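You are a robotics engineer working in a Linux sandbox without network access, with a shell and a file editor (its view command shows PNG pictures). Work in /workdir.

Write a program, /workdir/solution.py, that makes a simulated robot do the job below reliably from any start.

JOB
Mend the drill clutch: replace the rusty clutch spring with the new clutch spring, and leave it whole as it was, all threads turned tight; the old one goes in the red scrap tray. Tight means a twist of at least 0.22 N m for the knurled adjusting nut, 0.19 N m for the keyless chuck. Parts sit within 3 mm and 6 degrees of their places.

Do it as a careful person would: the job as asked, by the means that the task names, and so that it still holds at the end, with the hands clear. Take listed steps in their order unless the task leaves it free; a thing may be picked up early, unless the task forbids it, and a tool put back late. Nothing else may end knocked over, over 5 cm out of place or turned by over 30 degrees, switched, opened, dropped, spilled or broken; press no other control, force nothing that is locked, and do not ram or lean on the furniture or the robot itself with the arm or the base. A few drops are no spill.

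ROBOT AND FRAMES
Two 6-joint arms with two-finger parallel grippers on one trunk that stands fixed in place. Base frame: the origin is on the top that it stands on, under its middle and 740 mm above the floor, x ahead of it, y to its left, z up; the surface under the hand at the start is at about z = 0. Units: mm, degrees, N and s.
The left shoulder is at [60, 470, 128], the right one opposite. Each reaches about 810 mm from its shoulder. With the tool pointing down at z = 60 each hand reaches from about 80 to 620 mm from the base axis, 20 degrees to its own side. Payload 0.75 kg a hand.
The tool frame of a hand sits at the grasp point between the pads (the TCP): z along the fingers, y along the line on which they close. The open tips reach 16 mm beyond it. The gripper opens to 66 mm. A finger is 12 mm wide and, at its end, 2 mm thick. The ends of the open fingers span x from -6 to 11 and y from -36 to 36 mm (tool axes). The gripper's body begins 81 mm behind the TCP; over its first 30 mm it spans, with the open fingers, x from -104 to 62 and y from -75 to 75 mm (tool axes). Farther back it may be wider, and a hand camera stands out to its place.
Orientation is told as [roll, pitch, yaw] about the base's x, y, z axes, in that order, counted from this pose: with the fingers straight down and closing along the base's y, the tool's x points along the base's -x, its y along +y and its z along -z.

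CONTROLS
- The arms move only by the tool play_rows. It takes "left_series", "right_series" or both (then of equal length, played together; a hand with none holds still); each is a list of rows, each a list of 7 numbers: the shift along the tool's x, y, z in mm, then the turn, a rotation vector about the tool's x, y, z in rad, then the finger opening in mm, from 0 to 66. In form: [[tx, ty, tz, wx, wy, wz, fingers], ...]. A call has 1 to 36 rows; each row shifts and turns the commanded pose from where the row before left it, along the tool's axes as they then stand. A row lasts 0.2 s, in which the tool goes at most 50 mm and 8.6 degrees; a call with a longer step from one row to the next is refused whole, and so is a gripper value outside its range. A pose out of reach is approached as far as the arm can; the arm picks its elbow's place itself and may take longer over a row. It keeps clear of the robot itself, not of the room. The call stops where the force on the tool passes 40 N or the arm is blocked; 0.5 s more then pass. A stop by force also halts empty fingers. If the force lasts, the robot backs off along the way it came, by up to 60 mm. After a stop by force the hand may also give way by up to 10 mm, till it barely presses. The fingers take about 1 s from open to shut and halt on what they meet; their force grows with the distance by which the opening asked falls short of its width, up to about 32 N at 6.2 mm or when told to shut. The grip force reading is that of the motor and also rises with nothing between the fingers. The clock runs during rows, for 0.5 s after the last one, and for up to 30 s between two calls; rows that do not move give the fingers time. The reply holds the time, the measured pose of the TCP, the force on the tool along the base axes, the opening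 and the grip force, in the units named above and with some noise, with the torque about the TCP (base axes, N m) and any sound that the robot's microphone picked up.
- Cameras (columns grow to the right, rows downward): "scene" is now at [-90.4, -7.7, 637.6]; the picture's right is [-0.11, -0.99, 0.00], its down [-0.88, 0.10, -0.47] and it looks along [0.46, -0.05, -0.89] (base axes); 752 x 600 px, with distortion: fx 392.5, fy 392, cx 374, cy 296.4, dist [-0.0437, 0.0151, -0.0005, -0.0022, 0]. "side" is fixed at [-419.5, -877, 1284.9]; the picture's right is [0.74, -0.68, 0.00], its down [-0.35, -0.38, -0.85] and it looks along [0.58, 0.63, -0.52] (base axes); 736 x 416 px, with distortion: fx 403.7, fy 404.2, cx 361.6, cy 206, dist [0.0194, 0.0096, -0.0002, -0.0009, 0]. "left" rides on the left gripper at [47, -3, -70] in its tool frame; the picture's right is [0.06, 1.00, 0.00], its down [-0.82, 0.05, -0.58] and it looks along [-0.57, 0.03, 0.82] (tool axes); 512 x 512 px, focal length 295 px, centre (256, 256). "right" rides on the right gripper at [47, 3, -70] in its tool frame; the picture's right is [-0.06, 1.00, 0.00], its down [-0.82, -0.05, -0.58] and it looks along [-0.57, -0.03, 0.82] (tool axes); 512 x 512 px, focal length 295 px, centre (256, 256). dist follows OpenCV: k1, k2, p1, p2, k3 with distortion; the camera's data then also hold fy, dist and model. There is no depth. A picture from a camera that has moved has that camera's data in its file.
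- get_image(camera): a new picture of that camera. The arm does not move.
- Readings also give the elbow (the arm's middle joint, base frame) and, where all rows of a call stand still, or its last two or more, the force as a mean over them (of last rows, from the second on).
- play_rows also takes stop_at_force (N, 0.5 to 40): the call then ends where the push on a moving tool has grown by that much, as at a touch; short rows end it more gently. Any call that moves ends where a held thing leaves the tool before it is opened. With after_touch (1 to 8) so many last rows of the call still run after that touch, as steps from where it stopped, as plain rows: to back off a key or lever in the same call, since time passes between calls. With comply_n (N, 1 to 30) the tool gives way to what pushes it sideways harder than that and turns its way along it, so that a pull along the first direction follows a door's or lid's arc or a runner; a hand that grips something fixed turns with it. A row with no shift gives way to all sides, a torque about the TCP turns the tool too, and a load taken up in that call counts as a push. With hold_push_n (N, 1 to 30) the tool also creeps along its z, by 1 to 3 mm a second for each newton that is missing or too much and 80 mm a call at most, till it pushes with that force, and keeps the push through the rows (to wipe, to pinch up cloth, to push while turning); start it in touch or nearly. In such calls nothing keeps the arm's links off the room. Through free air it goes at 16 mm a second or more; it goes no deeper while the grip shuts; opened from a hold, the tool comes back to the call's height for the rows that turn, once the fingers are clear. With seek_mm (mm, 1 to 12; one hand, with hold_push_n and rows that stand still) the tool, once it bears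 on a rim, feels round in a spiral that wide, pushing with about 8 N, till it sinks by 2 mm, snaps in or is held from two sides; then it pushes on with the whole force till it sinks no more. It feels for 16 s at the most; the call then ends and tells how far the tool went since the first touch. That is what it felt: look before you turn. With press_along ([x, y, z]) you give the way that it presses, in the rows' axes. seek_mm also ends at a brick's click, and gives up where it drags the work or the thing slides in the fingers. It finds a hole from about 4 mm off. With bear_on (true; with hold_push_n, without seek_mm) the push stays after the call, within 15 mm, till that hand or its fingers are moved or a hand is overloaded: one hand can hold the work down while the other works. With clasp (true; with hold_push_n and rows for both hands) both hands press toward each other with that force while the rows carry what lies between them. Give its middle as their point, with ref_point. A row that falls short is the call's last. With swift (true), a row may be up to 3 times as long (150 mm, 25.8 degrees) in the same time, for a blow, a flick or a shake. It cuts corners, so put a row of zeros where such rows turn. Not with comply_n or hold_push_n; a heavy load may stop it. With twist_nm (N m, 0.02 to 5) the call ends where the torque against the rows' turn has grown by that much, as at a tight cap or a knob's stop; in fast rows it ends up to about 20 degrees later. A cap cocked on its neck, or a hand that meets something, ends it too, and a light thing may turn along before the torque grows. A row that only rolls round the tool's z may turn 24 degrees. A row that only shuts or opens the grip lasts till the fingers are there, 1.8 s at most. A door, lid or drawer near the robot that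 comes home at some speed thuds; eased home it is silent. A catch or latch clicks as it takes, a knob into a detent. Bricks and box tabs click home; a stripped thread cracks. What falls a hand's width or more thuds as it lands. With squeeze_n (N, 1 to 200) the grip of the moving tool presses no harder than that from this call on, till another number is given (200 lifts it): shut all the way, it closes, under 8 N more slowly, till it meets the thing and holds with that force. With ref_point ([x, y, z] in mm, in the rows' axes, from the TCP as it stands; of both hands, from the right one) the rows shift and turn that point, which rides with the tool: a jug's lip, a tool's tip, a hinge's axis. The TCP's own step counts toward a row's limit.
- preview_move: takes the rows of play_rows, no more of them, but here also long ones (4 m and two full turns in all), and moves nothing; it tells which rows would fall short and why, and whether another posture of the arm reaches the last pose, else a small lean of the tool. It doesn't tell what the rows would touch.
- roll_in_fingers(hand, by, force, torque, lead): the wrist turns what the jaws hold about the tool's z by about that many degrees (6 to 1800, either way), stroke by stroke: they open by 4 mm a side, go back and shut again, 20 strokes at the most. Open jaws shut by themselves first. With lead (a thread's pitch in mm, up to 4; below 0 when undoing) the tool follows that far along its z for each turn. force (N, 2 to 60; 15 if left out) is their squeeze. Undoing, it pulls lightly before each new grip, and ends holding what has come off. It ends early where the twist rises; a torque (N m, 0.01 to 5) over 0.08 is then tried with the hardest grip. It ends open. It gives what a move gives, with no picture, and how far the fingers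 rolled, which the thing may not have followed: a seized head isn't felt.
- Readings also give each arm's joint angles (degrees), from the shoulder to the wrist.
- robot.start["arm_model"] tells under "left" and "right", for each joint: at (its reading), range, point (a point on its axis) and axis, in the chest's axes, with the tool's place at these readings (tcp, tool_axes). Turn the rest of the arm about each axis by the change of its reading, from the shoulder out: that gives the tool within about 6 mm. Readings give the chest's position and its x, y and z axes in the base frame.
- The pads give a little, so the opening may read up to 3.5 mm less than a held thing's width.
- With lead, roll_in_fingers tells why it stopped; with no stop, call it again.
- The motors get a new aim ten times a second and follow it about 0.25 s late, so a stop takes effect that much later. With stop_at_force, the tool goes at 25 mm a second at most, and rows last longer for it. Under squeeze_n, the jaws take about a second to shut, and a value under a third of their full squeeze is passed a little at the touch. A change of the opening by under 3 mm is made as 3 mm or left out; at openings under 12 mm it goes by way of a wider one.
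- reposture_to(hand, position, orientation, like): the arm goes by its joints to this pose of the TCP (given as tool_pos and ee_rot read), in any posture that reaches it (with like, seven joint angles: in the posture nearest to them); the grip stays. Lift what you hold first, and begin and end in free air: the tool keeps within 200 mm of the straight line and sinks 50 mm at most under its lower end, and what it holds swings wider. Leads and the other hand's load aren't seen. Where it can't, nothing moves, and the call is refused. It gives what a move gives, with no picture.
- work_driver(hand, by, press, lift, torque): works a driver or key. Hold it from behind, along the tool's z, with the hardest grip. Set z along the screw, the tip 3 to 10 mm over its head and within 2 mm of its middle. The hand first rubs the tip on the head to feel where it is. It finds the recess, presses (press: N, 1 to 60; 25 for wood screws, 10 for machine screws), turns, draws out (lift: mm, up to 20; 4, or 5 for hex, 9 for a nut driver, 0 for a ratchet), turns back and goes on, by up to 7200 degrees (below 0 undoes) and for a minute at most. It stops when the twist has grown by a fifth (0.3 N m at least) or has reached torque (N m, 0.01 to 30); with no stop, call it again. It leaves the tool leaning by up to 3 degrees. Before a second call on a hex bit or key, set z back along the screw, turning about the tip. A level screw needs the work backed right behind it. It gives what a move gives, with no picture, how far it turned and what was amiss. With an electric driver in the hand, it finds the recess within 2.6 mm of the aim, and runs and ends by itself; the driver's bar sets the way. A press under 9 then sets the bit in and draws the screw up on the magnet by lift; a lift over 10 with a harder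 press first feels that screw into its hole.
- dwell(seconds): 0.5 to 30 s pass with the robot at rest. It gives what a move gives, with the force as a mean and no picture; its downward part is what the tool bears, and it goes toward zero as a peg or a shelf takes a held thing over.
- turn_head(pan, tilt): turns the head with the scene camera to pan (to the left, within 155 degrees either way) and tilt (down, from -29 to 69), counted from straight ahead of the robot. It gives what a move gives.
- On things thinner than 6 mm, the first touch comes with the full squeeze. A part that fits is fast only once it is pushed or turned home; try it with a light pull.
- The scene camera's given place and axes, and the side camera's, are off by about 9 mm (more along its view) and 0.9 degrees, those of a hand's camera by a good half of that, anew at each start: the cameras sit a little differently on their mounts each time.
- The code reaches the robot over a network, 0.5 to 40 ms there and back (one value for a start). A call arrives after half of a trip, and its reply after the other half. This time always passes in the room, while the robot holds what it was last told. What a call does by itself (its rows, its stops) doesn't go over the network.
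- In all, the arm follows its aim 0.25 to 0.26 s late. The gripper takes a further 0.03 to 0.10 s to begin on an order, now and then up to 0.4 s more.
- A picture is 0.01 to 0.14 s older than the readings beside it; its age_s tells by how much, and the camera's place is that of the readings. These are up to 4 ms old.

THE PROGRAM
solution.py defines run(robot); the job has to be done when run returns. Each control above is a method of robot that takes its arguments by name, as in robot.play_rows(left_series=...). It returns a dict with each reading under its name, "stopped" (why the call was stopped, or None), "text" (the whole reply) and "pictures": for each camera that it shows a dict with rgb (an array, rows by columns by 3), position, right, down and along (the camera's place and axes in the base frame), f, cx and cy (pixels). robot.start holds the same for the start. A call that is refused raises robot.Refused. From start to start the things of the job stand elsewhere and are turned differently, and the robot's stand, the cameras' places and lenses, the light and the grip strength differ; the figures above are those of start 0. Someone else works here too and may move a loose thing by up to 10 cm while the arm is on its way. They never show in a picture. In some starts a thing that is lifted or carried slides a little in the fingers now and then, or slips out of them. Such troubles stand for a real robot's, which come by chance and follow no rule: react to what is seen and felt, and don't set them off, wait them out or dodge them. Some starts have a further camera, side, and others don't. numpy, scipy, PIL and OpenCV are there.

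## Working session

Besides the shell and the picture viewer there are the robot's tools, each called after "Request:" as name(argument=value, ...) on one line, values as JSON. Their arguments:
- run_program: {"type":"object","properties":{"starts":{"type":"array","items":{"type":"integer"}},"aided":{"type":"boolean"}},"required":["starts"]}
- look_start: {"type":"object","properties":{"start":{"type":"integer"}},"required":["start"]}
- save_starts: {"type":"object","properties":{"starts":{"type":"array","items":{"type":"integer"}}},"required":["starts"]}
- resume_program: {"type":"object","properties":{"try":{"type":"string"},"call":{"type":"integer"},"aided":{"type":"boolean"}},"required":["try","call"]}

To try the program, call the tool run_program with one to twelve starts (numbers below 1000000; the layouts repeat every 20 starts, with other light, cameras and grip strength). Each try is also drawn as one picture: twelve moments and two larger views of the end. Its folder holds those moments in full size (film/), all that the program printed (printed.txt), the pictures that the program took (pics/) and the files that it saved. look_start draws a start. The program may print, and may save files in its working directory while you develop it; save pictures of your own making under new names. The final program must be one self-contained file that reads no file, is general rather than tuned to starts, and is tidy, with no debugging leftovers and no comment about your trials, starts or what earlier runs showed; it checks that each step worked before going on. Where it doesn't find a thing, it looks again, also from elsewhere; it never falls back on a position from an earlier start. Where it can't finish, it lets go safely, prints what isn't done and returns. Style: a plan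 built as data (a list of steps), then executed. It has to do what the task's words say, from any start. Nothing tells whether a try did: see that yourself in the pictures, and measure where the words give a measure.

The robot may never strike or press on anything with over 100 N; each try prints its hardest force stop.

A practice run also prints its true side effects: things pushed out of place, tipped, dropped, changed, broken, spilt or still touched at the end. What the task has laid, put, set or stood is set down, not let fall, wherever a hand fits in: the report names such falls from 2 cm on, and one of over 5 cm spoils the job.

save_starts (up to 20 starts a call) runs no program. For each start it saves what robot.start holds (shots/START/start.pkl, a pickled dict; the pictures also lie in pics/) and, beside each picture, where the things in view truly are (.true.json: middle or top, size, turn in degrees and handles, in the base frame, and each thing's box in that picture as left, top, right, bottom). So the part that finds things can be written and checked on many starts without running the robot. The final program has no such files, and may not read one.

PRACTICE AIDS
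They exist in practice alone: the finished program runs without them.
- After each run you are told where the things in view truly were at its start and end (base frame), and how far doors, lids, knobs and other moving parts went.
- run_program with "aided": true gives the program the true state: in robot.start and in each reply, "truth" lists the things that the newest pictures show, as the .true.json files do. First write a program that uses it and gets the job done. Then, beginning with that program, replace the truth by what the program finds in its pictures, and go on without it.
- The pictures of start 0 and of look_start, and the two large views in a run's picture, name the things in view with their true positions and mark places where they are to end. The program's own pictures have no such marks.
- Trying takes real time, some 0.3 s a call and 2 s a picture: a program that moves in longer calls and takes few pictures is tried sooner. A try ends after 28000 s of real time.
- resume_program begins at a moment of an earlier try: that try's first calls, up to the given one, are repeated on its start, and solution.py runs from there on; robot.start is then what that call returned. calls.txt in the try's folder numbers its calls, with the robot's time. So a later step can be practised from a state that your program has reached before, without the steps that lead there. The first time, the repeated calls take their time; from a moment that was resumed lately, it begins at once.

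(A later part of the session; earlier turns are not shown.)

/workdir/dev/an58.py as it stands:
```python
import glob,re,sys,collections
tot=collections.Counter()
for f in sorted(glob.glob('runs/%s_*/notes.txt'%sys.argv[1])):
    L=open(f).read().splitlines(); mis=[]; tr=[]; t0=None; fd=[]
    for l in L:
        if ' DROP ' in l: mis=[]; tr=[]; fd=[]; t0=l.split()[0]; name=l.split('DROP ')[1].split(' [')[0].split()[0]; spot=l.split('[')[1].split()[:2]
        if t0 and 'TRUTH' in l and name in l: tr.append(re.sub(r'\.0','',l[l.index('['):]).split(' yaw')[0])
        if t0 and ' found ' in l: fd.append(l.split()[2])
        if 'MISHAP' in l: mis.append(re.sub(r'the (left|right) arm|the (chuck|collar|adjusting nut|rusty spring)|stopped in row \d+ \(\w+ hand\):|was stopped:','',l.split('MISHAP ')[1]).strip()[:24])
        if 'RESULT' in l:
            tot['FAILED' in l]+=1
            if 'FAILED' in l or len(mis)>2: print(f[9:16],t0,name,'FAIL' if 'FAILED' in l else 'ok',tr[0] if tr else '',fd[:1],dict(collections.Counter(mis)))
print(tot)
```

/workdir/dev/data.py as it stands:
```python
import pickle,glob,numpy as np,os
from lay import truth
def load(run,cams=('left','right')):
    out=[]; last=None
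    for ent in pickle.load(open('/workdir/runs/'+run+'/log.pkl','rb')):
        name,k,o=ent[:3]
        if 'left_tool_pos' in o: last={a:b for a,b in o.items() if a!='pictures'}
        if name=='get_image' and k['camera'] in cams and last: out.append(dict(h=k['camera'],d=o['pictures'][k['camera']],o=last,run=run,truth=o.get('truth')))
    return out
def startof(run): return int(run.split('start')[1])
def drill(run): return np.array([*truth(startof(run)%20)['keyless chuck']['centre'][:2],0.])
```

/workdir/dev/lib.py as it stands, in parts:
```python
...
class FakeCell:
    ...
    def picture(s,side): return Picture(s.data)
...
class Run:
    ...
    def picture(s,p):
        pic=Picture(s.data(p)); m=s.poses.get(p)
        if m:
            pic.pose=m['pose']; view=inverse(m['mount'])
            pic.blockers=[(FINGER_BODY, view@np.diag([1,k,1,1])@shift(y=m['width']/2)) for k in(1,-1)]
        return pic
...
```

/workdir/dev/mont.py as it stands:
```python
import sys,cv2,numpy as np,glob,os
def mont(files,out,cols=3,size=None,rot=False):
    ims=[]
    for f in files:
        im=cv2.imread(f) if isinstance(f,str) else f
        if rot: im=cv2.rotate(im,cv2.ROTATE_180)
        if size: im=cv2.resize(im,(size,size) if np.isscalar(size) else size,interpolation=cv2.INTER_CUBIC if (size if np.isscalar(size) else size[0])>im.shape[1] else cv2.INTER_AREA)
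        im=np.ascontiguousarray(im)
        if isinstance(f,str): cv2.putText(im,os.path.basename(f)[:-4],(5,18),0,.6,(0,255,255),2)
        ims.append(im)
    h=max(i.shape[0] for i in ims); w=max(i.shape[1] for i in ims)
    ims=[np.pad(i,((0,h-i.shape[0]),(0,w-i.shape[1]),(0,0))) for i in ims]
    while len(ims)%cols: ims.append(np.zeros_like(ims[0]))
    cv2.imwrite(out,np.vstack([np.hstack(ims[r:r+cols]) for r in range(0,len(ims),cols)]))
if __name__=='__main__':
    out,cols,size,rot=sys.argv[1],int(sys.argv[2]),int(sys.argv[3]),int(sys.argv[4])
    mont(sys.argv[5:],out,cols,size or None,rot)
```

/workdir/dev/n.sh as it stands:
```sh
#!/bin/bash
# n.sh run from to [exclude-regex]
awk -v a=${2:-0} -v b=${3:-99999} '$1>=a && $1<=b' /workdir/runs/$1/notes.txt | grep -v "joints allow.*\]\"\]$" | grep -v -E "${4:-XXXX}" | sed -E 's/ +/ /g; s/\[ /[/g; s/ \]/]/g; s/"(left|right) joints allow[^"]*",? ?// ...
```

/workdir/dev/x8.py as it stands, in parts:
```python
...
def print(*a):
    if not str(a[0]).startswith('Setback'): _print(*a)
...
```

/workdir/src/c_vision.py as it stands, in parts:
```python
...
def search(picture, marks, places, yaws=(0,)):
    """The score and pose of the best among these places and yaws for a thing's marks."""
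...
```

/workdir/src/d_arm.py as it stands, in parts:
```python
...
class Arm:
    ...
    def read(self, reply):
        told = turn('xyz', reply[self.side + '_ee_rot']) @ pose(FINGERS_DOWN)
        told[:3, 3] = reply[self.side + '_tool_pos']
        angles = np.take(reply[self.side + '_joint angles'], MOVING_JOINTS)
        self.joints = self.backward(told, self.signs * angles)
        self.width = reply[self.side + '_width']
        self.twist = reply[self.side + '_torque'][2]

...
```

```bash
cd /workdir; python3 dev/an58.py 050; for s in 1 2 4; do echo == $s; grep "passed its limit" runs/050_start$s/notes.txt | grep -v "MISHAP\|TEXT" | sed -E 's/ +/ /g; s/\(the readings.*//; s/\[0. 0. 0. 0. 0. 0.\]//; s/the force on the tool passed its limit//' | cut -c1-150; done
```

```text
start0/ 240.5 chuck FAIL  ['p41'] {'the hands find no room a': 9}
start0/ 895.8 rusty FAIL  ['p154'] {'the hands find no room a': 9}
start1/ 773.0 adjusting ok [196, 87, 43] [26, 61] tilt 146 ['p126'] {'did not come down to its': 7, 'the force on the tool pa': 1}
start1/ 996.2 adjusting FAIL  ['p166'] {'the hands find no room a': 9}
start1/ 1037.6 rusty FAIL  ['p179'] {'is no longer where it wa': 2, 'the hands find no room a': 7}
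start10 121.6 chuck FAIL  [] {'is not seen on the bench': 5, 'is not seen on the spind': 4}
start10 876.6 collar FAIL [107, 1551, -713] [-741, -686] tilt 90 ['p103'] {'is no longer where it wa': 7, 'the fingers missed': 1, 'the hands find no room a': 1}
start10 1737.4 rusty FAIL [-2221, -1272, -725] [-742, -708] tilt 30 ['p223'] {'is no longer where it wa': 7, 'the hands find no room a': 2}
start2/ 380.6 chuck FAIL  ['p65'] {'the hands find no room a': 9}
start2/ 549.5 collar FAIL  ['p96'] {'the hands find no room a': 3, 'the fingers missed': 1, 'is no longer where it wa': 2, 'it is not clear how  lie': 1, 'the force on the tool pa': 2}
start2/ 868.4 adjusting ok [631, -185, 20] [-1, 42] tilt 90 ['p130'] {'the force on the tool pa': 3}
start2/ 1272.0 rusty ok [264, 226, 17] [-3, 37] tilt 139 ['p205'] {'is no longer where it wa': 1, 'is not seen upright in t': 1, 'the held thing left the ': 1}
start2/ 1487.1 rusty FAIL [311, 56, 18] [10, 26] tilt 0 ['p241'] {'the force on the tool pa': 4, 'the hands find no room a': 5}
start3/ 245.2 chuck FAIL  ['p41'] {'the hands find no room a': 9}
start3/ 1019.2 adjusting FAIL  ['p166'] {'the hands find no room a': 9}
start4/ 654.2 collar FAIL  ['p95'] {'the force on the tool pa': 3, 'is no longer where it wa': 5, 'the hands find no room a': 1}
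start4/ 1131.3 adjusting FAIL  ['p161'] {'the hands find no room a': 9}
start6/ 322.9 chuck ok [175, -284, 54] [11, 96] tilt 128 ['p67'] {'is not seen on the bench': 1, 'is not seen on the spind': 1, 'is no longer where it wa': 3, 'the hands find no room a': 2}
start6/ 1080.0 collar ok [219, 185, 20] [0, 39] tilt 0 ['p151'] {'is no longer where it wa': 4}
start6/ 1781.0 rusty FAIL  ['p256'] {'the hands find no room a': 9}
start7/ 255.6 chuck FAIL  ['p42'] {'the hands find no room a': 9}
start7/ 1072.9 rusty FAIL  ['p176'] {'is no longer where it wa': 1, 'the hands find no room a': 7, 'the fingers missed': 1}
Counter({False: 69, True: 17})
== 1
 821.7 c513 p134 move left 4 [300. 301.6 9.7] miss [ 0. 1.6 10.7]  stopped in row 4 (left hand):  at 40 N 
== 2
 723.0 c384 p114 move left 30 [414.7 284.8 154.1] miss [-1.5 -5.8 76.1]  stopped in row 29 (left hand):  at 40 N 
 769.3 c397 p119 move left 25 [508.6 247.5 188. ] miss [ -5.1 -3.2 110. ]  stopped in row 23 (left hand):  at 40 N 
 902.8 c470 p130 move right 26 [ 609. -189.5 168.8] miss [ 2.5 7.6 104.2]  stopped in row 25 (right hand):  at 47 N 
 909.9 c474 p131 move right 14 [ 605. -191.1 158.8] miss [-0.6 7.6 94.2]  stopped in row 13 (right hand):  at 40 N 
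 916.8 c478 p132 move right 14 [ 604.2 -197.6 166.1] miss [ -2.4 0.6 101.5]  stopped in row 12 (right hand):  at 40 N 
1504.2 c851 p241 move right 29 [295.6 63.2 75.9] miss [ 0.4 -3.6 26.1]  stopped in row 29 (right hand):  at 47 N 
1557.8 c877 p248 move right 29 [298.4 65.6 79.1] miss [ 1.1 -1.7 29.3]  stopped in row 29 (right hand):  at 46 N 
1592.7 c889 p252 move right 14 [299.9 66.6 79.7] miss [ 1.7 -0.6 29.9]  stopped in row 14 (right hand):  at 59 N 
1625.0 c899 p255 move right 30 [297. 67.9 81.2] miss [-0.2 0.7 31.4]  stopped in row 30 (right hand):  at 47 N 
== 4
 680.8 c327 p95 move left 23 [454.1 155.6 155.3] miss [ -5.1 -11.6 77.3]  stopped in row 22 (left hand):  at 40 N 
 716.1 c340 p99 move left 21 [485.8 217.6 97.9] miss [ 0.6 -4.6 19.9]  stopped in row 21 (left hand):  at 40 N 
 785.0 c369 p108 move left 24 [597.1 240.1 141.9] miss [ 5. -3.9 63.9]  stopped in row 24 (left hand):  at 40 N 
```

```bash
cd /workdir; X="drill [0-9]|TEXT|tray|settle|finger fix"; W=170 dev/n.sh 050_start4 654 720 "$X" | sed -E 's/miss (\[[^]]*\]) \[[^]]*\]/miss \1/' | head -60; echo; W=170 dev/n.sh 050_start2 890 935 "$X|spot|resting" | sed -E 's/miss (\[[^]]*\]) \[[^]]*\]/miss \1/' | head -30
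```

```text
 654.2 c321 p93 TRUTH clutch collar [493.0, -122.0, 27.0] [-6.0, 59.0] tilt 90 yaw 176.00
 654.2 c321 p93 DROP collar [258.7 -131.1 0.]
 655.6 c322 p93 move right 4 [233.4 -181. 202.7] miss [1.2 0.6 -0.3]
 655.6 c323 p94 TRUTH rusty clutch spring [280.0, 0.0, 148.0] [140.0, 156.0] tilt 0 yaw -90.00
 655.6 c323 p94 spot collar 0.77 [287.5 -59.6 2.]
 655.6 c323 p94 resting collar [(0.88, 0), (1.25, 90), (0.94, 180), (0.99, 59), (1.07, 61)]
 655.6 c323 p94 spot collar 0.73 [171.5 -59.6 2.]
 655.6 c323 p94 resting collar [(0.56, 0), (0.7, 90), (0.71, 180)]
 655.6 c323 p94 spot collar 0.73 [365.5 -161.6 2.]
 655.6 c323 p94 resting collar [(0.83, 0), (0.81, 90), (0.76, 180), (1.12, 73), (1.14, 74)]
 655.6 c323 p94 spot collar 0.72 [293.5 -157.6 2.]
 663.3 c324 p94 move right 7 [197.9 -243.1 289.7] miss [-0.6 -0.2 -0.3]
 663.3 c325 p95 spot collar 0.83 [451.5 176.4 2.]
 663.3 c325 p95 resting collar [(1.05, 0), (1.46, 90), (1.23, 180)]
 663.3 c325 p95 spot collar 0.83 [39.5 -51.6 2.]
 663.3 c325 p95 resting collar [(1.0, 0), (1.18, 90), (1.17, 180)]
 663.3 c325 p95 spot collar 0.80 [247.5 -159.6 2.]
 663.3 c325 p95 resting collar [(0.84, 0), (1.01, 90), (0.88, 180), (1.13, 66), (1.13, 66)]
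 663.3 c325 p95 spot collar 0.77 [246.2 159.1 2.]
 663.3 c325 p95 resting collar [(0.87, 0), (1.02, 90), (1.09, 180), (1.38, 152), (1.42, 156)]
 663.3 c325 p95 spot collar 0.76 [139.5 -171.6 2.]
 663.3 c325 p95 resting collar [(0.91, 0), (1.01, 90), (0.97, 180), (0.86, 49), (0.87, 56)]
 663.3 c325 p95 spot collar 0.76 [291.5 -61.6 2.]
 663.3 c325 p95 resting collar [(0.92, 0), (1.11, 90), (1.17, 180), (1.19, 149), (1.24, 147)]
 663.3 c325 p95 found collar 1.46 [459. 168.9 26.5] 90.00 96.00
 663.3 c325 p95 roomiest left 268.38 0.86 [459.2 167.2 27.2] roll -47.11 lean -10.00 fall 90.00
 675.8 c326 p95 move right 11 [316.2 -471.7 311.3] miss [0.1 0.6 1.3]
 680.8 c327 p95 move left 23 [454.1 155.6 155.3] miss [-5.1 -11.6 77.3] stopped in row 22 (left hand): the force on the tool passed its limit at 40 N 
 680.8 c327 p95 MISHAP the left arm was stopped: stopped in row 22 (left hand): the force on the tool passed its limit at 40 N (the readings are from after the stop); the
 685.8 c329 p95 move left 18 [412.3 204.1 205.3] miss [-0.9 1.3 2.3]
 685.8 c330 p96 spot collar 0.83 [438.4 232.3 2.]
 685.8 c330 p96 resting collar [(1.02, 0), (1.43, 90), (1.37, 180)]
 685.8 c330 p96 spot collar 0.78 [449. 74.9 2.]
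 685.8 c330 p96 resting collar [(0.78, 0), (0.79, 90), (0.95, 180), (0.9, 76), (1.01, 131)]
 685.8 c330 p96 spot collar 0.75 [331. 38.9 2.]
 685.8 c330 p96 resting collar [(1.04, 0), (1.14, 90), (1.17, 180), (1.09, 155), (1.11, 158)]
 685.8 c330 p96 spot collar 0.75 [505. 210.9 2.]
 685.8 c330 p96 resting collar [(1.13, 0), (1.3, 90), (1.26, 180)]
 685.8 c330 p96 spot collar 0.73 [425. 278.9 2.]
 685.8 c330 p96 resting collar [(1.07, 0), (1.42, 90), (1.24, 180)]
 685.8 c330 p96 spot collar 0.72 [564.1 259.8 2.]
 685.8 c330 p96 found collar 1.43 [451.9 234.5 26.5] 90.00 -175.00
 685.8 c330 p96 roomiest left 69.94 1.01 [458. 235.1 32.6] roll 35.84 lean 40.00 fall 90.00
 698.4 c331 p96 move left 34 [458.5 225.5 98.6] miss [0.6 -9.6 20.6]
 698.4 c332 p97 spot collar 0.66 [471.9 234.5 2.]
 701.6 c337 p98 match collar 0.17 [471.3 236.2 26.5] [475. 249.2 26.5]
 701.6 c337 p98 MISHAP the collar is no longer where it was
 709.7 c338 p98 move left 36 [402.5 262.5 203.2] miss [-0.3 -1. 0.2]
 709.7 c339 p99 spot collar 0.83 [460.5 217.9 2.]
 709.7 c339 p99 resting collar [(0.87, 0), (1.34, 90), (1.27, 180)]
 709.7 c339 p99 spot collar 0.75 [557.9 164.5 2.]
 709.7 c339 p99 resting collar [(1.17, 0), (1.25, 90), (1.25, 180)]
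 709.7 c339 p99 spot collar 0.73 [449.9 272.5 2.]
 709.7 c339 p99 resting collar [(1.12, 0), (1.32, 90), (1.29, 180)]
 709.7 c339 p99 spot collar 0.72 [428.2 142.2 2.]
 709.7 c339 p99 resting collar [(0.71, 0), (1.19, 90), (0.75, 180)]
 709.7 c339 p99 spot collar 0.72 [551.9 212.5 2.]
 709.7 c339 p99 resting collar [(1.16, 0), (1.33, 90), (1.28, 180)]
 709.7 c339 p99 spot collar 0.71 [555.9 258.5 2.]
 709.7 c339 p99 found collar 1.49 [480. 222.4 26.5] 90.00 178.00

 892.4 c467 p129 move left 13 [312.5 58.5 291.1] miss [0.1 3.3 0.5]
 892.4 c468 p130 found adjusting nut 1.33 [601.5 -198.2 19.8] 90.00 13.00
 892.4 c468 p130 roomiest right 255.37 1.75 [606.5 -197.1 13.7] roll -10.42 lean 20.00 fall 90.00
 897.3 c469 p130 move left 16 [308.4 477.7 308.5] miss [2.3 0.4 -1.5]
 902.8 c470 p130 move right 26 [609. -189.5 168.8] miss [2.5 7.6 104.2] stopped in row 25 (right hand): the force on the tool passed its limit at 47 N
 902.8 c470 p130 MISHAP the right arm was stopped: stopped in row 25 (right hand): the force on the tool passed its limit at 47 N (the readings are from after the stop); 
 906.3 c472 p130 move right 11 [511.2 -239.4 204.2] miss [0.3 -2. 0.8]
 906.3 c473 p131 found adjusting nut 1.67 [600.5 -199.2 19.8] 90.00 6.00
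 906.3 c473 p131 roomiest right 255.69 2.43 [605.6 -198.7 13.7] roll -17.37 lean 20.00 fall 90.00
 909.9 c474 p131 move right 14 [605. -191.1 158.8] miss [-0.6 7.6 94.2] stopped in row 13 (right hand): the force on the tool passed its limit at 40 N
 909.9 c474 p131 MISHAP the right arm was stopped: stopped in row 13 (right hand): the force on the tool passed its limit at 40 N (the readings are from after the stop); 
 913.5 c476 p131 move right 11 [510.7 -238.1 205.3] miss [-0.4 -0.3 1.9]
 913.5 c477 p132 found adjusting nut 1.64 [601.5 -198.7 19.8] 90.00 6.00
 913.5 c477 p132 roomiest right 255.71 2.36 [606.6 -198.2 13.7] roll -17.38 lean 20.00 fall 90.00
 916.8 c478 p132 move right 14 [604.2 -197.6 166.1] miss [-2.4 0.6 101.5] stopped in row 12 (right hand): the force on the tool passed its limit at 40
 916.8 c478 p132 MISHAP the right arm was stopped: stopped in row 12 (right hand): the force on the tool passed its limit at 40 N (the readings are from after the stop); 
 920.3 c480 p132 move right 11 [510.5 -238.1 204.2] miss [-0.6 -0.3 0.8]
 920.3 c481 p133 found adjusting nut 1.62 [600.5 -198.2 19.8] 90.00 5.00
 920.3 c481 p133 roomiest right 302.91 6.44 [600. -198.3 11.6] roll 161.38 lean -20.00 fall 90.00
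 928.2 c482 p133 move right 34 [601.8 -198.3 63.4] miss [1.8 -0. -1.2]
 928.2 c483 p134 found adjusting nut 1.72 [602. -198.2 19.8] 90.00 9.00
 929.4 c484 p134 fingers 59.60 59.80 [602.3 -198.1 63.7]
 930.2 c486 p135 match adjusting nut 0.36 [596. -198.7 19.8] [595.9 -198.8 19.8]
 931.9 c487 p135 move right 5 [601.7 -197.8 11.2] miss [0.3 0.5 -2.5]
 931.9 c488 p136 match adjusting nut 0.38 [595.9 -198.8 19.8] [594.6 -198.7 18.5]
 934.9 c491 p136 TRUTH knurled adjusting nut [631.0, -185.0, 20.0] [-1.0, 42.0] tilt 90 yaw 99.00
 934.9 c491 p136 fingers 0 38.70 [599.3 -198. 8.3]
```

```bash
cd /workdir; X="drill [0-9]|TEXT|tray|settle|finger fix"; W=170 dev/n.sh 050_start1 785 850 "$X|spot|hold\?" | sed -E 's/miss (\[[^]]*\]) \[[^]]*\]/miss \1/' | head -50; cat dev/an59.py
```

```text
 785.2 c491 p128 match adjusting nut 0.47 [189.2 78.3 4.] [186.3 75.3 4.]
 786.1 c493 p129 match adjusting nut 0.49 [186.3 75.3 4.] [186.3 74.5 4.]
 787.3 c494 p129 move left 2 [189.6 74.8 7.6] miss [0.4 0.1 -0.4]
 787.3 c495 p130 match adjusting nut 0.49 [186.3 74.5 4.] [187.3 75.5 3.]
 789.3 c497 p130 fingers 0 38.30 [191.1 74.9 4.5]
 790.6 c498 p130 TRUTH knurled adjusting nut [196.0, 87.0, 43.0] [26.0, 61.0] tilt 146 yaw 169.00
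 790.6 c498 p130 move left 4 [187.4 75.1 26.9] miss [0. 0.4 -1.1]
 790.6 c499 p131 hold adjusting nut 0.71 [2. -0. 6.1] change [1.7 -0. 11.4] -20.88
 790.6 c499 p131 roomiest left -4.46 4.14 [328.7 270.9 -10.] roll 0.00 lean -20.59 fall 0.00
 798.5 c500 p131 TRUTH knurled adjusting nut [331.0, 281.0, 53.0] [42.0, 63.0] tilt 168 yaw 131.00
 798.5 c500 p131 move left 29 [329.7 270.3 45.6] miss [-0.3 0.3 0.6]
 798.5 c501 p132 hold adjusting nut 0.69 [1.8 -0. 6.6] change [0. -0. -0.6] 0.58
 800.5 c502 p132 TRUTH knurled adjusting nut [331.0, 282.0, 17.0] [6.0, 28.0] tilt 167 yaw 131.00
 800.5 c502 p132 move left 5 [329.4 270.1 9.] miss [-0.6 0.1 1.]
 801.8 c503 p132 TRUTH knurled adjusting nut [332.0, 282.0, 17.0] [6.0, 28.0] tilt 167 yaw 131.00
 801.8 c503 p132 move left 4 [329.8 270.1 8.7] miss [-0.2 0.1 9.7]
 803.1 c504 p132 move left 4 [329.7 270.1 8.6] miss [-0.3 0.1 9.6]
 803.1 c504 p132 MISHAP the adjusting nut did not come down to its place
 803.1 c504 p132 roomiest left -3.61 4.33 [358.9 211. -9.5] roll 0.00 lean -20.01 fall 0.00
 808.3 c505 p132 TRUTH knurled adjusting nut [364.0, 223.0, 51.0] [40.0, 62.0] tilt 167 yaw 127.00
 808.3 c505 p132 move left 18 [360.1 211. 43.2] miss [0.1 1. -1.8]
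 808.3 c506 p133 hold adjusting nut 0.68 [1.8 -0. 6.6] change [-0. -0. -0.] -0.00
 810.1 c507 p133 TRUTH knurled adjusting nut [364.0, 223.0, 17.0] [6.0, 28.0] tilt 167 yaw 127.00
 810.1 c507 p133 move left 4 [359.6 211.2 8.7] miss [-0.4 1.2 0.7]
 811.4 c508 p133 move left 4 [359.9 211. 8.4] miss [-0.1 1. 9.4]
 812.8 c509 p133 move left 4 [360. 211.1 8.3] miss [-0. 1.1 9.3]
 812.8 c509 p133 MISHAP the adjusting nut did not come down to its place
 812.8 c509 p133 roomiest left -3.36 4.33 [298.8 300.9 -9.5] roll 0.00 lean -20.01 fall 0.00
 818.2 c510 p133 TRUTH knurled adjusting nut [300.0, 313.0, 50.0] [39.0, 60.0] tilt 167 yaw 133.00
 818.2 c510 p133 move left 19 [299.4 302.5 42.7] miss [-0.6 2.5 -2.3]
 818.2 c511 p134 hold adjusting nut 0.68 [1.9 -0. 6.5] change [0. -0. 0.1] -0.00
 819.9 c512 p134 TRUTH knurled adjusting nut [300.0, 313.0, 17.0] [6.0, 28.0] tilt 167 yaw 132.00
 819.9 c512 p134 move left 4 [299.7 301.8 9.8] miss [-0.3 1.8 1.8]
 821.7 c513 p134 TRUTH knurled adjusting nut [301.0, 313.0, 17.0] [6.0, 28.0] tilt 167 yaw 132.00
 821.7 c513 p134 move left 4 [300. 301.6 9.7] miss [0. 1.6 10.7] stopped in row 4 (left hand): the force on the tool passed its limit at 40 N (the rea
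 821.7 c513 p134 MISHAP the left arm was stopped: stopped in row 4 (left hand): the force on the tool passed its limit at 40 N (the readings are from after the stop); the
 821.7 c513 p134 roomiest left -3.32 4.32 [358.7 300.7 -9.5] roll 0.00 lean -20.01 fall 0.00
 827.2 c515 p134 TRUTH knurled adjusting nut [361.0, 312.0, 52.0] [41.0, 63.0] tilt 167 yaw 138.00
 827.2 c515 p134 move left 17 [359.9 300.7 44.1] miss [-0.1 0.7 -0.9]
 827.2 c516 p135 hold adjusting nut 0.69 [1.9 0.2 6.5] change [-0. 0.2 -0.] -0.00
 829.0 c517 p135 TRUTH knurled adjusting nut [361.0, 312.0, 17.0] [6.0, 28.0] tilt 167 yaw 138.00
 829.0 c517 p135 move left 4 [360.5 300.2 8.9] miss [0.5 0.2 0.9]
 830.3 c518 p135 TRUTH knurled adjusting nut [362.0, 312.0, 17.0] [6.0, 28.0] tilt 167 yaw 138.00
 830.3 c518 p135 move left 4 [360.7 300.3 8.5] miss [0.7 0.3 9.5]
 831.6 c519 p135 move left 4 [360.7 300.3 8.5] miss [0.7 0.3 9.5]
 831.6 c519 p135 MISHAP the adjusting nut did not come down to its place
 831.6 c519 p135 roomiest left -3.25 4.32 [359. 151.1 -9.5] roll 0.00 lean -20.01 fall 0.00
 837.4 c520 p135 TRUTH knurled adjusting nut [368.0, 162.0, 51.0] [40.0, 62.0] tilt 167 yaw 121.00
 837.4 c520 p135 move left 21 [361.4 151.2 43.1] miss [1.4 1.2 -1.9]
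 837.4 c521 p136 hold adjusting nut 0.69 [1.6 -0. 6.4] change [0.2 -0. -0.] -0.72
from lib import *
import re
ims=[]
for a in sys.argv[2:]:
    s,t0=a.split(':'); name='%s_start%s'%(sys.argv[1],s); R=Run(name)
    L=[l for l in open('/workdir/runs/%s/notes.txt'%name) if float(l.split()[0])>=float(t0)]
    i=[k for k,l in enumerate(L) if ' found ' in l][0]
    ps=[int(L[i].split()[2][1:])]; ps.append(ps[0]+1)
    print('--',a,re.sub(' +',' ',L[i-1])[14:110].strip(),'|',re.sub(' +',' ',L[i])[14:].strip())
    for l in [l for l in L[i+1:i+40] if 'resting' in l or 'roomiest' in l or 'MISHAP' in l][:3]: print('     ',re.sub(' +',' ',l)[14:125].strip())
    mid=np.array(re.search(r'\[([^\]]*)\]',L[i]).group(1).split(),float)
    for p in ps:
        pic=R.picture(p); c=pic.project(apply(inverse(pic.pose),mid))
        im=np.ascontiguousarray(overlay(pic,[(c[None]+grid([-1,0,1],[-1,0,1]),(255,0,255))],k=1,crop=(np.clip(c,150,362),150))); cv2.putText(im,'%s p%d'%(s,p),(5,18),0,.6,(0,255,255),2); ims.append(im)
mont(ims,'/workdir/pics/a.png',6)
```

```bash
cd /workdir/dev; cat > an61.py <<'E'
from lib import *
R=Run('050_start4')
ims=[np.ascontiguousarray(R.picture(p).rgb.clip(0,255).astype(np.uint8)) for p in (94,95,96)]
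import pickle
bare=pickle.load(open('/workdir/runs/050_start4/log.pkl','rb'))[4]
b=(bare.reshape(101,-1)[::-1,::-1]*255).astype(np.uint8); b=cv2.resize(b,(193*5,101*5),interpolation=cv2.INTER_NEAREST)
b=np.dstack([b]*3); b=np.pad(b,((0,7),(0,1536-965),(0,0)))
sd=cv2.imread('/workdir/start0/pics/000_side.png')[:,:,::-1]; b[:416,965:]=sd[:,100:671]
cv2.imwrite('/workdir/pics/a.png',np.vstack([np.hstack(ims),b])[:,:,::-1])
E
python3 an61.py
```

```text
(no output)
```

View /workdir/pics/a.png

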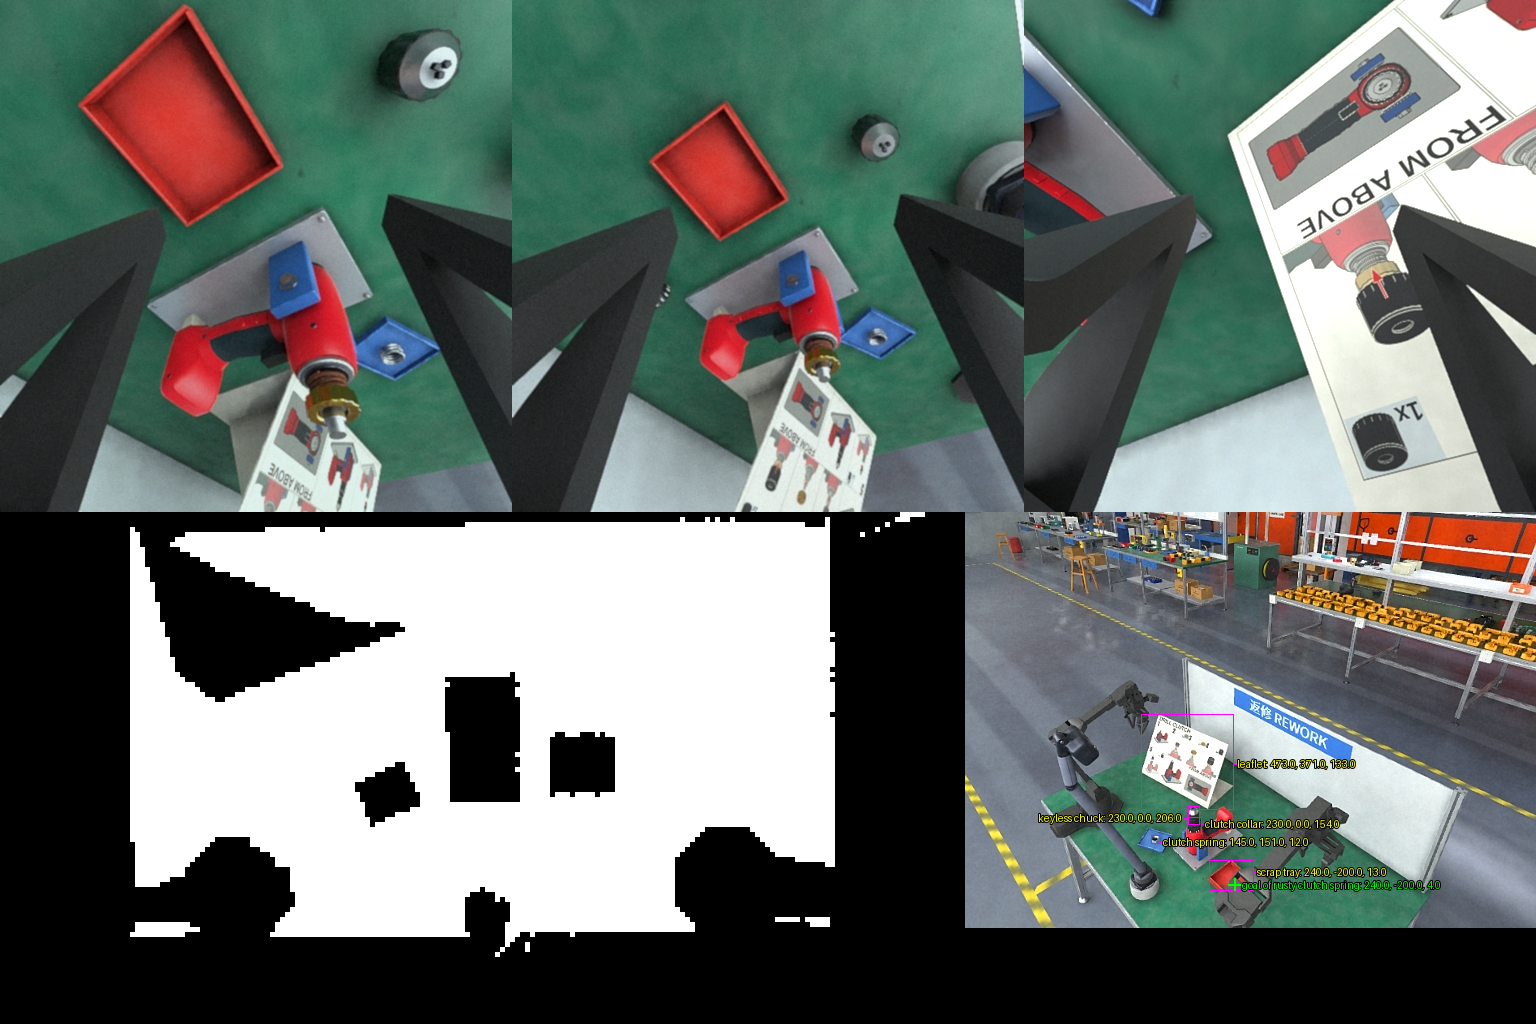

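```bash
cd /workdir; X="drill [0-9]|TEXT|tray|settle|finger fix"; W=150 dev/n.sh 050_start1 1037 1100 "$X|move" | head -40; echo; W=150 dev/n.sh 050_start4 1131 1150 "$X|move" | head -12;  echo; W=150 dev/n.sh 050_start7 255 275 "$X|move" | head -12
```

```text
1037.6 c661 p177 TRUTH rusty clutch spring [510.0, -330.0, 16.0] [-6.0, 38.0] tilt 90 yaw -68.00
1037.6 c661 p177 DROP rusty spring [323. -241.6 0.]
1038.7 c662 p177 fingers 52 52.40 [326.1 -241. 197.]
1039.8 c663 p177 fingers 66.00 66.00 [326.1 -241. 197.]
1040.8 c665 p178 spot rusty spring 0.71 [315.4 -367.2 2.]
1043.1 c667 p179 spot rusty spring 0.73 [296.1 -370.5 2.]
1043.1 c667 p179 resting rusty spring [(0.9, 0), (1.21, 90), (0.78, 26), (1.1, 88), (1.1, 88)]
1043.1 c667 p179 spot rusty spring 0.72 [228.1 -318.5 2.]
1043.1 c667 p179 resting rusty spring [(0.77, 0), (0.92, 90), (0.62, 45), (1.1, 86), (1.12, 85)]
1043.1 c667 p179 spot rusty spring 0.72 [240.1 -234.5 2.]
1043.1 c667 p179 resting rusty spring [(0.93, 0), (0.95, 90), (0.8, 47), (1.12, 74), (1.17, 74)]
1043.1 c667 p179 spot rusty spring 0.72 [344.1 -322.5 2.]
1043.1 c667 p179 found rusty spring 1.21 [284.1 -376.5 20.] 90.00 -92.00
1043.1 c667 p179 roomiest right 171.25 0.33 [284. -379.5 12.] roll -113.92 lean -0.00 fall 90.00
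1054.0 c669 p180 spot rusty spring 0.69 [296.1 -372.5 2.]
1055.2 c670 p180 fingers 52 52.60 [284.2 -378.1 58.6]
1056.0 c672 p181 match rusty spring 0.18 [284.4 -369. 20.] [279.8 -375.1 20.]
1056.0 c672 p181 MISHAP the rusty spring is no longer where it was
1057.2 c673 p181 fingers 66.00 65.60 [284.4 -380.8 45.4]
1062.4 c675 p182 spot rusty spring 0.72 [223.1 -368.5 2.]
1062.4 c675 p182 resting rusty spring [(0.95, 0), (1.15, 90), (0.72, 51), (0.92, 82), (0.97, 78)]
1062.4 c675 p182 spot rusty spring 0.71 [278.1 -262.5 2.]
1062.4 c675 p182 found rusty spring 1.15 [220.1 -358. 20.] 90.00 -2.00
1062.4 c675 p182 MISHAP the hands find no room at the rusty spring
1066.0 c677 p183 spot rusty spring 0.73 [272.1 -396. 2.]
1066.0 c677 p183 resting rusty spring [(0.71, 0), (1.0, 90), (0.56, 45), (1.0, 82), (1.01, 82)]
1066.0 c677 p183 spot rusty spring 0.73 [222.1 -368. 2.]
1066.0 c677 p183 resting rusty spring [(0.87, 0), (1.22, 90), (0.8, 29), (1.06, 90), (1.08, 91)]
1066.0 c677 p183 spot rusty spring 0.72 [309.1 -260. 2.]
1066.0 c677 p183 resting rusty spring [(0.87, 0), (0.96, 90), (1.18, 57), (1.21, 57), (1.24, 57)]
1066.0 c677 p183 spot rusty spring 0.71 [318.1 -434. 2.]
1066.0 c677 p183 found rusty spring 1.42 [223.6 -374. 20.] 90.00 -92.00
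1066.0 c677 p183 MISHAP the hands find no room at the rusty spring
1072.4 c679 p184 spot rusty spring 0.73 [227.6 -368. 2.]
1072.4 c679 p184 resting rusty spring [(0.89, 0), (1.04, 90), (0.75, 36), (0.95, 79), (0.95, 77)]
1072.4 c679 p184 spot rusty spring 0.73 [321.6 -256. 2.]
1072.4 c679 p184 resting rusty spring [(0.89, 0), (1.01, 90), (1.02, 48), (0.89, 122), (0.91, 73)]
1072.4 c679 p184 spot rusty spring 0.71 [220.8 -316.8 2.]
1072.4 c679 p184 found rusty spring 1.24 [223.9 -374. 20.] 90.00 -96.00
1072.4 c679 p184 MISHAP the hands find no room at the rusty spring

1131.3 c582 p160 DROP adjusting nut [361.8 84.7 0.]
1132.2 c583 p160 fingers 59.60 59.80 [366.8 87.9 196.4]
1134.0 c584 p160 fingers 66.00 65.90 [366.5 88.4 196.5]
1135.4 c586 p161 spot adjusting nut 1.00 [388.3 74.2 2.]
1135.4 c586 p161 resting adjusting nut [(1.61, 0), (1.19, 90), (1.5, 37), (1.55, 36), (1.57, 25)]
1135.4 c586 p161 found adjusting nut 1.77 [388.3 72.7 6.] 0.00 0.00
1135.4 c586 p161 MISHAP the hands find no room at the adjusting nut
1139.1 c588 p162 spot adjusting nut 1.00 [388.3 74.7 2.]
1139.1 c588 p162 resting adjusting nut [(1.66, 0), (1.11, 90), (1.43, 32), (1.56, 31), (1.6, 12)]
1139.1 c588 p162 found adjusting nut 1.86 [388.3 73.2 6.] 0.00 0.00
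1139.1 c588 p162 MISHAP the hands find no room at the adjusting nut
1142.9 c590 p163 spot adjusting nut 1.00 [387.7 73.9 2.]

 255.6 c163 p41 TRUTH keyless chuck [362.0, 166.0, 21.0] [-8.0, 50.0] tilt 90 yaw 171.00
 255.6 c163 p41 DROP chuck [305.4 160.7 0.]
 256.3 c164 p41 fingers 61.60 61.90 [312.1 158. 206.9]
 257.2 c165 p41 fingers 66.00 65.90 [312.2 158. 206.9]
 258.6 c167 p42 spot chuck 0.96 [368.1 184.2 2.]
 258.6 c167 p42 resting chuck [(0.94, 0), (1.33, 90), (1.03, 180), (1.25, 88), (1.27, 88)]
 258.6 c167 p42 spot chuck 0.75 [212.1 90.2 2.]
 258.6 c167 p42 resting chuck [(0.71, 0), (0.98, 90), (0.79, 180), (0.82, 133), (0.93, 91)]
 258.6 c167 p42 spot chuck 0.72 [300.1 150.2 2.]
 258.6 c167 p42 resting chuck [(0.79, 0), (1.04, 90), (0.68, 180), (0.93, 122), (0.93, 125)]
 258.6 c167 p42 spot chuck 0.71 [376.1 290.2 2.]
 258.6 c167 p42 found chuck 1.33 [369.6 176.7 20.8] 90.00 -95.00
```

```bash
cd /workdir; python3 - <<'E'
import glob,re,collections,numpy as np
for pat in ('048','050'):
    S=collections.defaultdict(list)
    for f in sorted(glob.glob('runs/%s*/notes.txt'%pat)):
        L=open(f).read().splitlines()
        for i,l in enumerate(L):
            m=re.search(r' found (\D+) (\d\.\d+) ',l)
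            if m:
                nxt=next((x for x in L[i+1:] if re.search('MISHAP|fingers 0 ',x)),'')
                S[m.group(1),'fingers 0' in nxt].append(float(m.group(2)))
    for k in sorted(S): print(pat,k,len(S[k]),np.percentile(S[k],[0,10,25,50,75,90,100]).round(2))
E
```

```text
048 ('adjusting nut', False) 8 [1.53 1.57 1.58 1.6  1.62 1.62 1.62]
048 ('adjusting nut', True) 30 [1.71 1.79 1.84 1.87 1.9  1.94 1.96]
048 ('chuck', True) 28 [1.38 1.53 1.58 1.63 1.64 1.66 1.7 ]
048 ('collar', True) 24 [1.58 1.67 1.69 1.72 1.74 1.76 1.77]
048 ('new spring', True) 22 [1.75 1.76 1.77 1.8  1.83 1.87 1.89]
050 ('adjusting nut', False) 33 [1.33 1.38 1.48 1.77 1.86 1.96 1.97]
050 ('adjusting nut', True) 123 [1.36 1.65 1.78 1.87 1.9  1.92 1.95]
050 ('chuck', False) 45 [1.31 1.35 1.45 1.6  1.66 1.69 1.72]
050 ('chuck', True) 94 [1.32 1.43 1.5  1.58 1.63 1.66 1.75]
050 ('collar', False) 60 [1.3  1.38 1.43 1.5  1.64 1.73 1.92]
050 ('collar', True) 101 [1.35 1.55 1.64 1.72 1.76 1.81 2.01]
050 ('rusty spring', False) 59 [1.13 1.19 1.28 1.42 1.61 1.79 1.87]
050 ('rusty spring', True) 51 [1.18 1.52 1.58 1.63 1.72 1.79 1.87]
```

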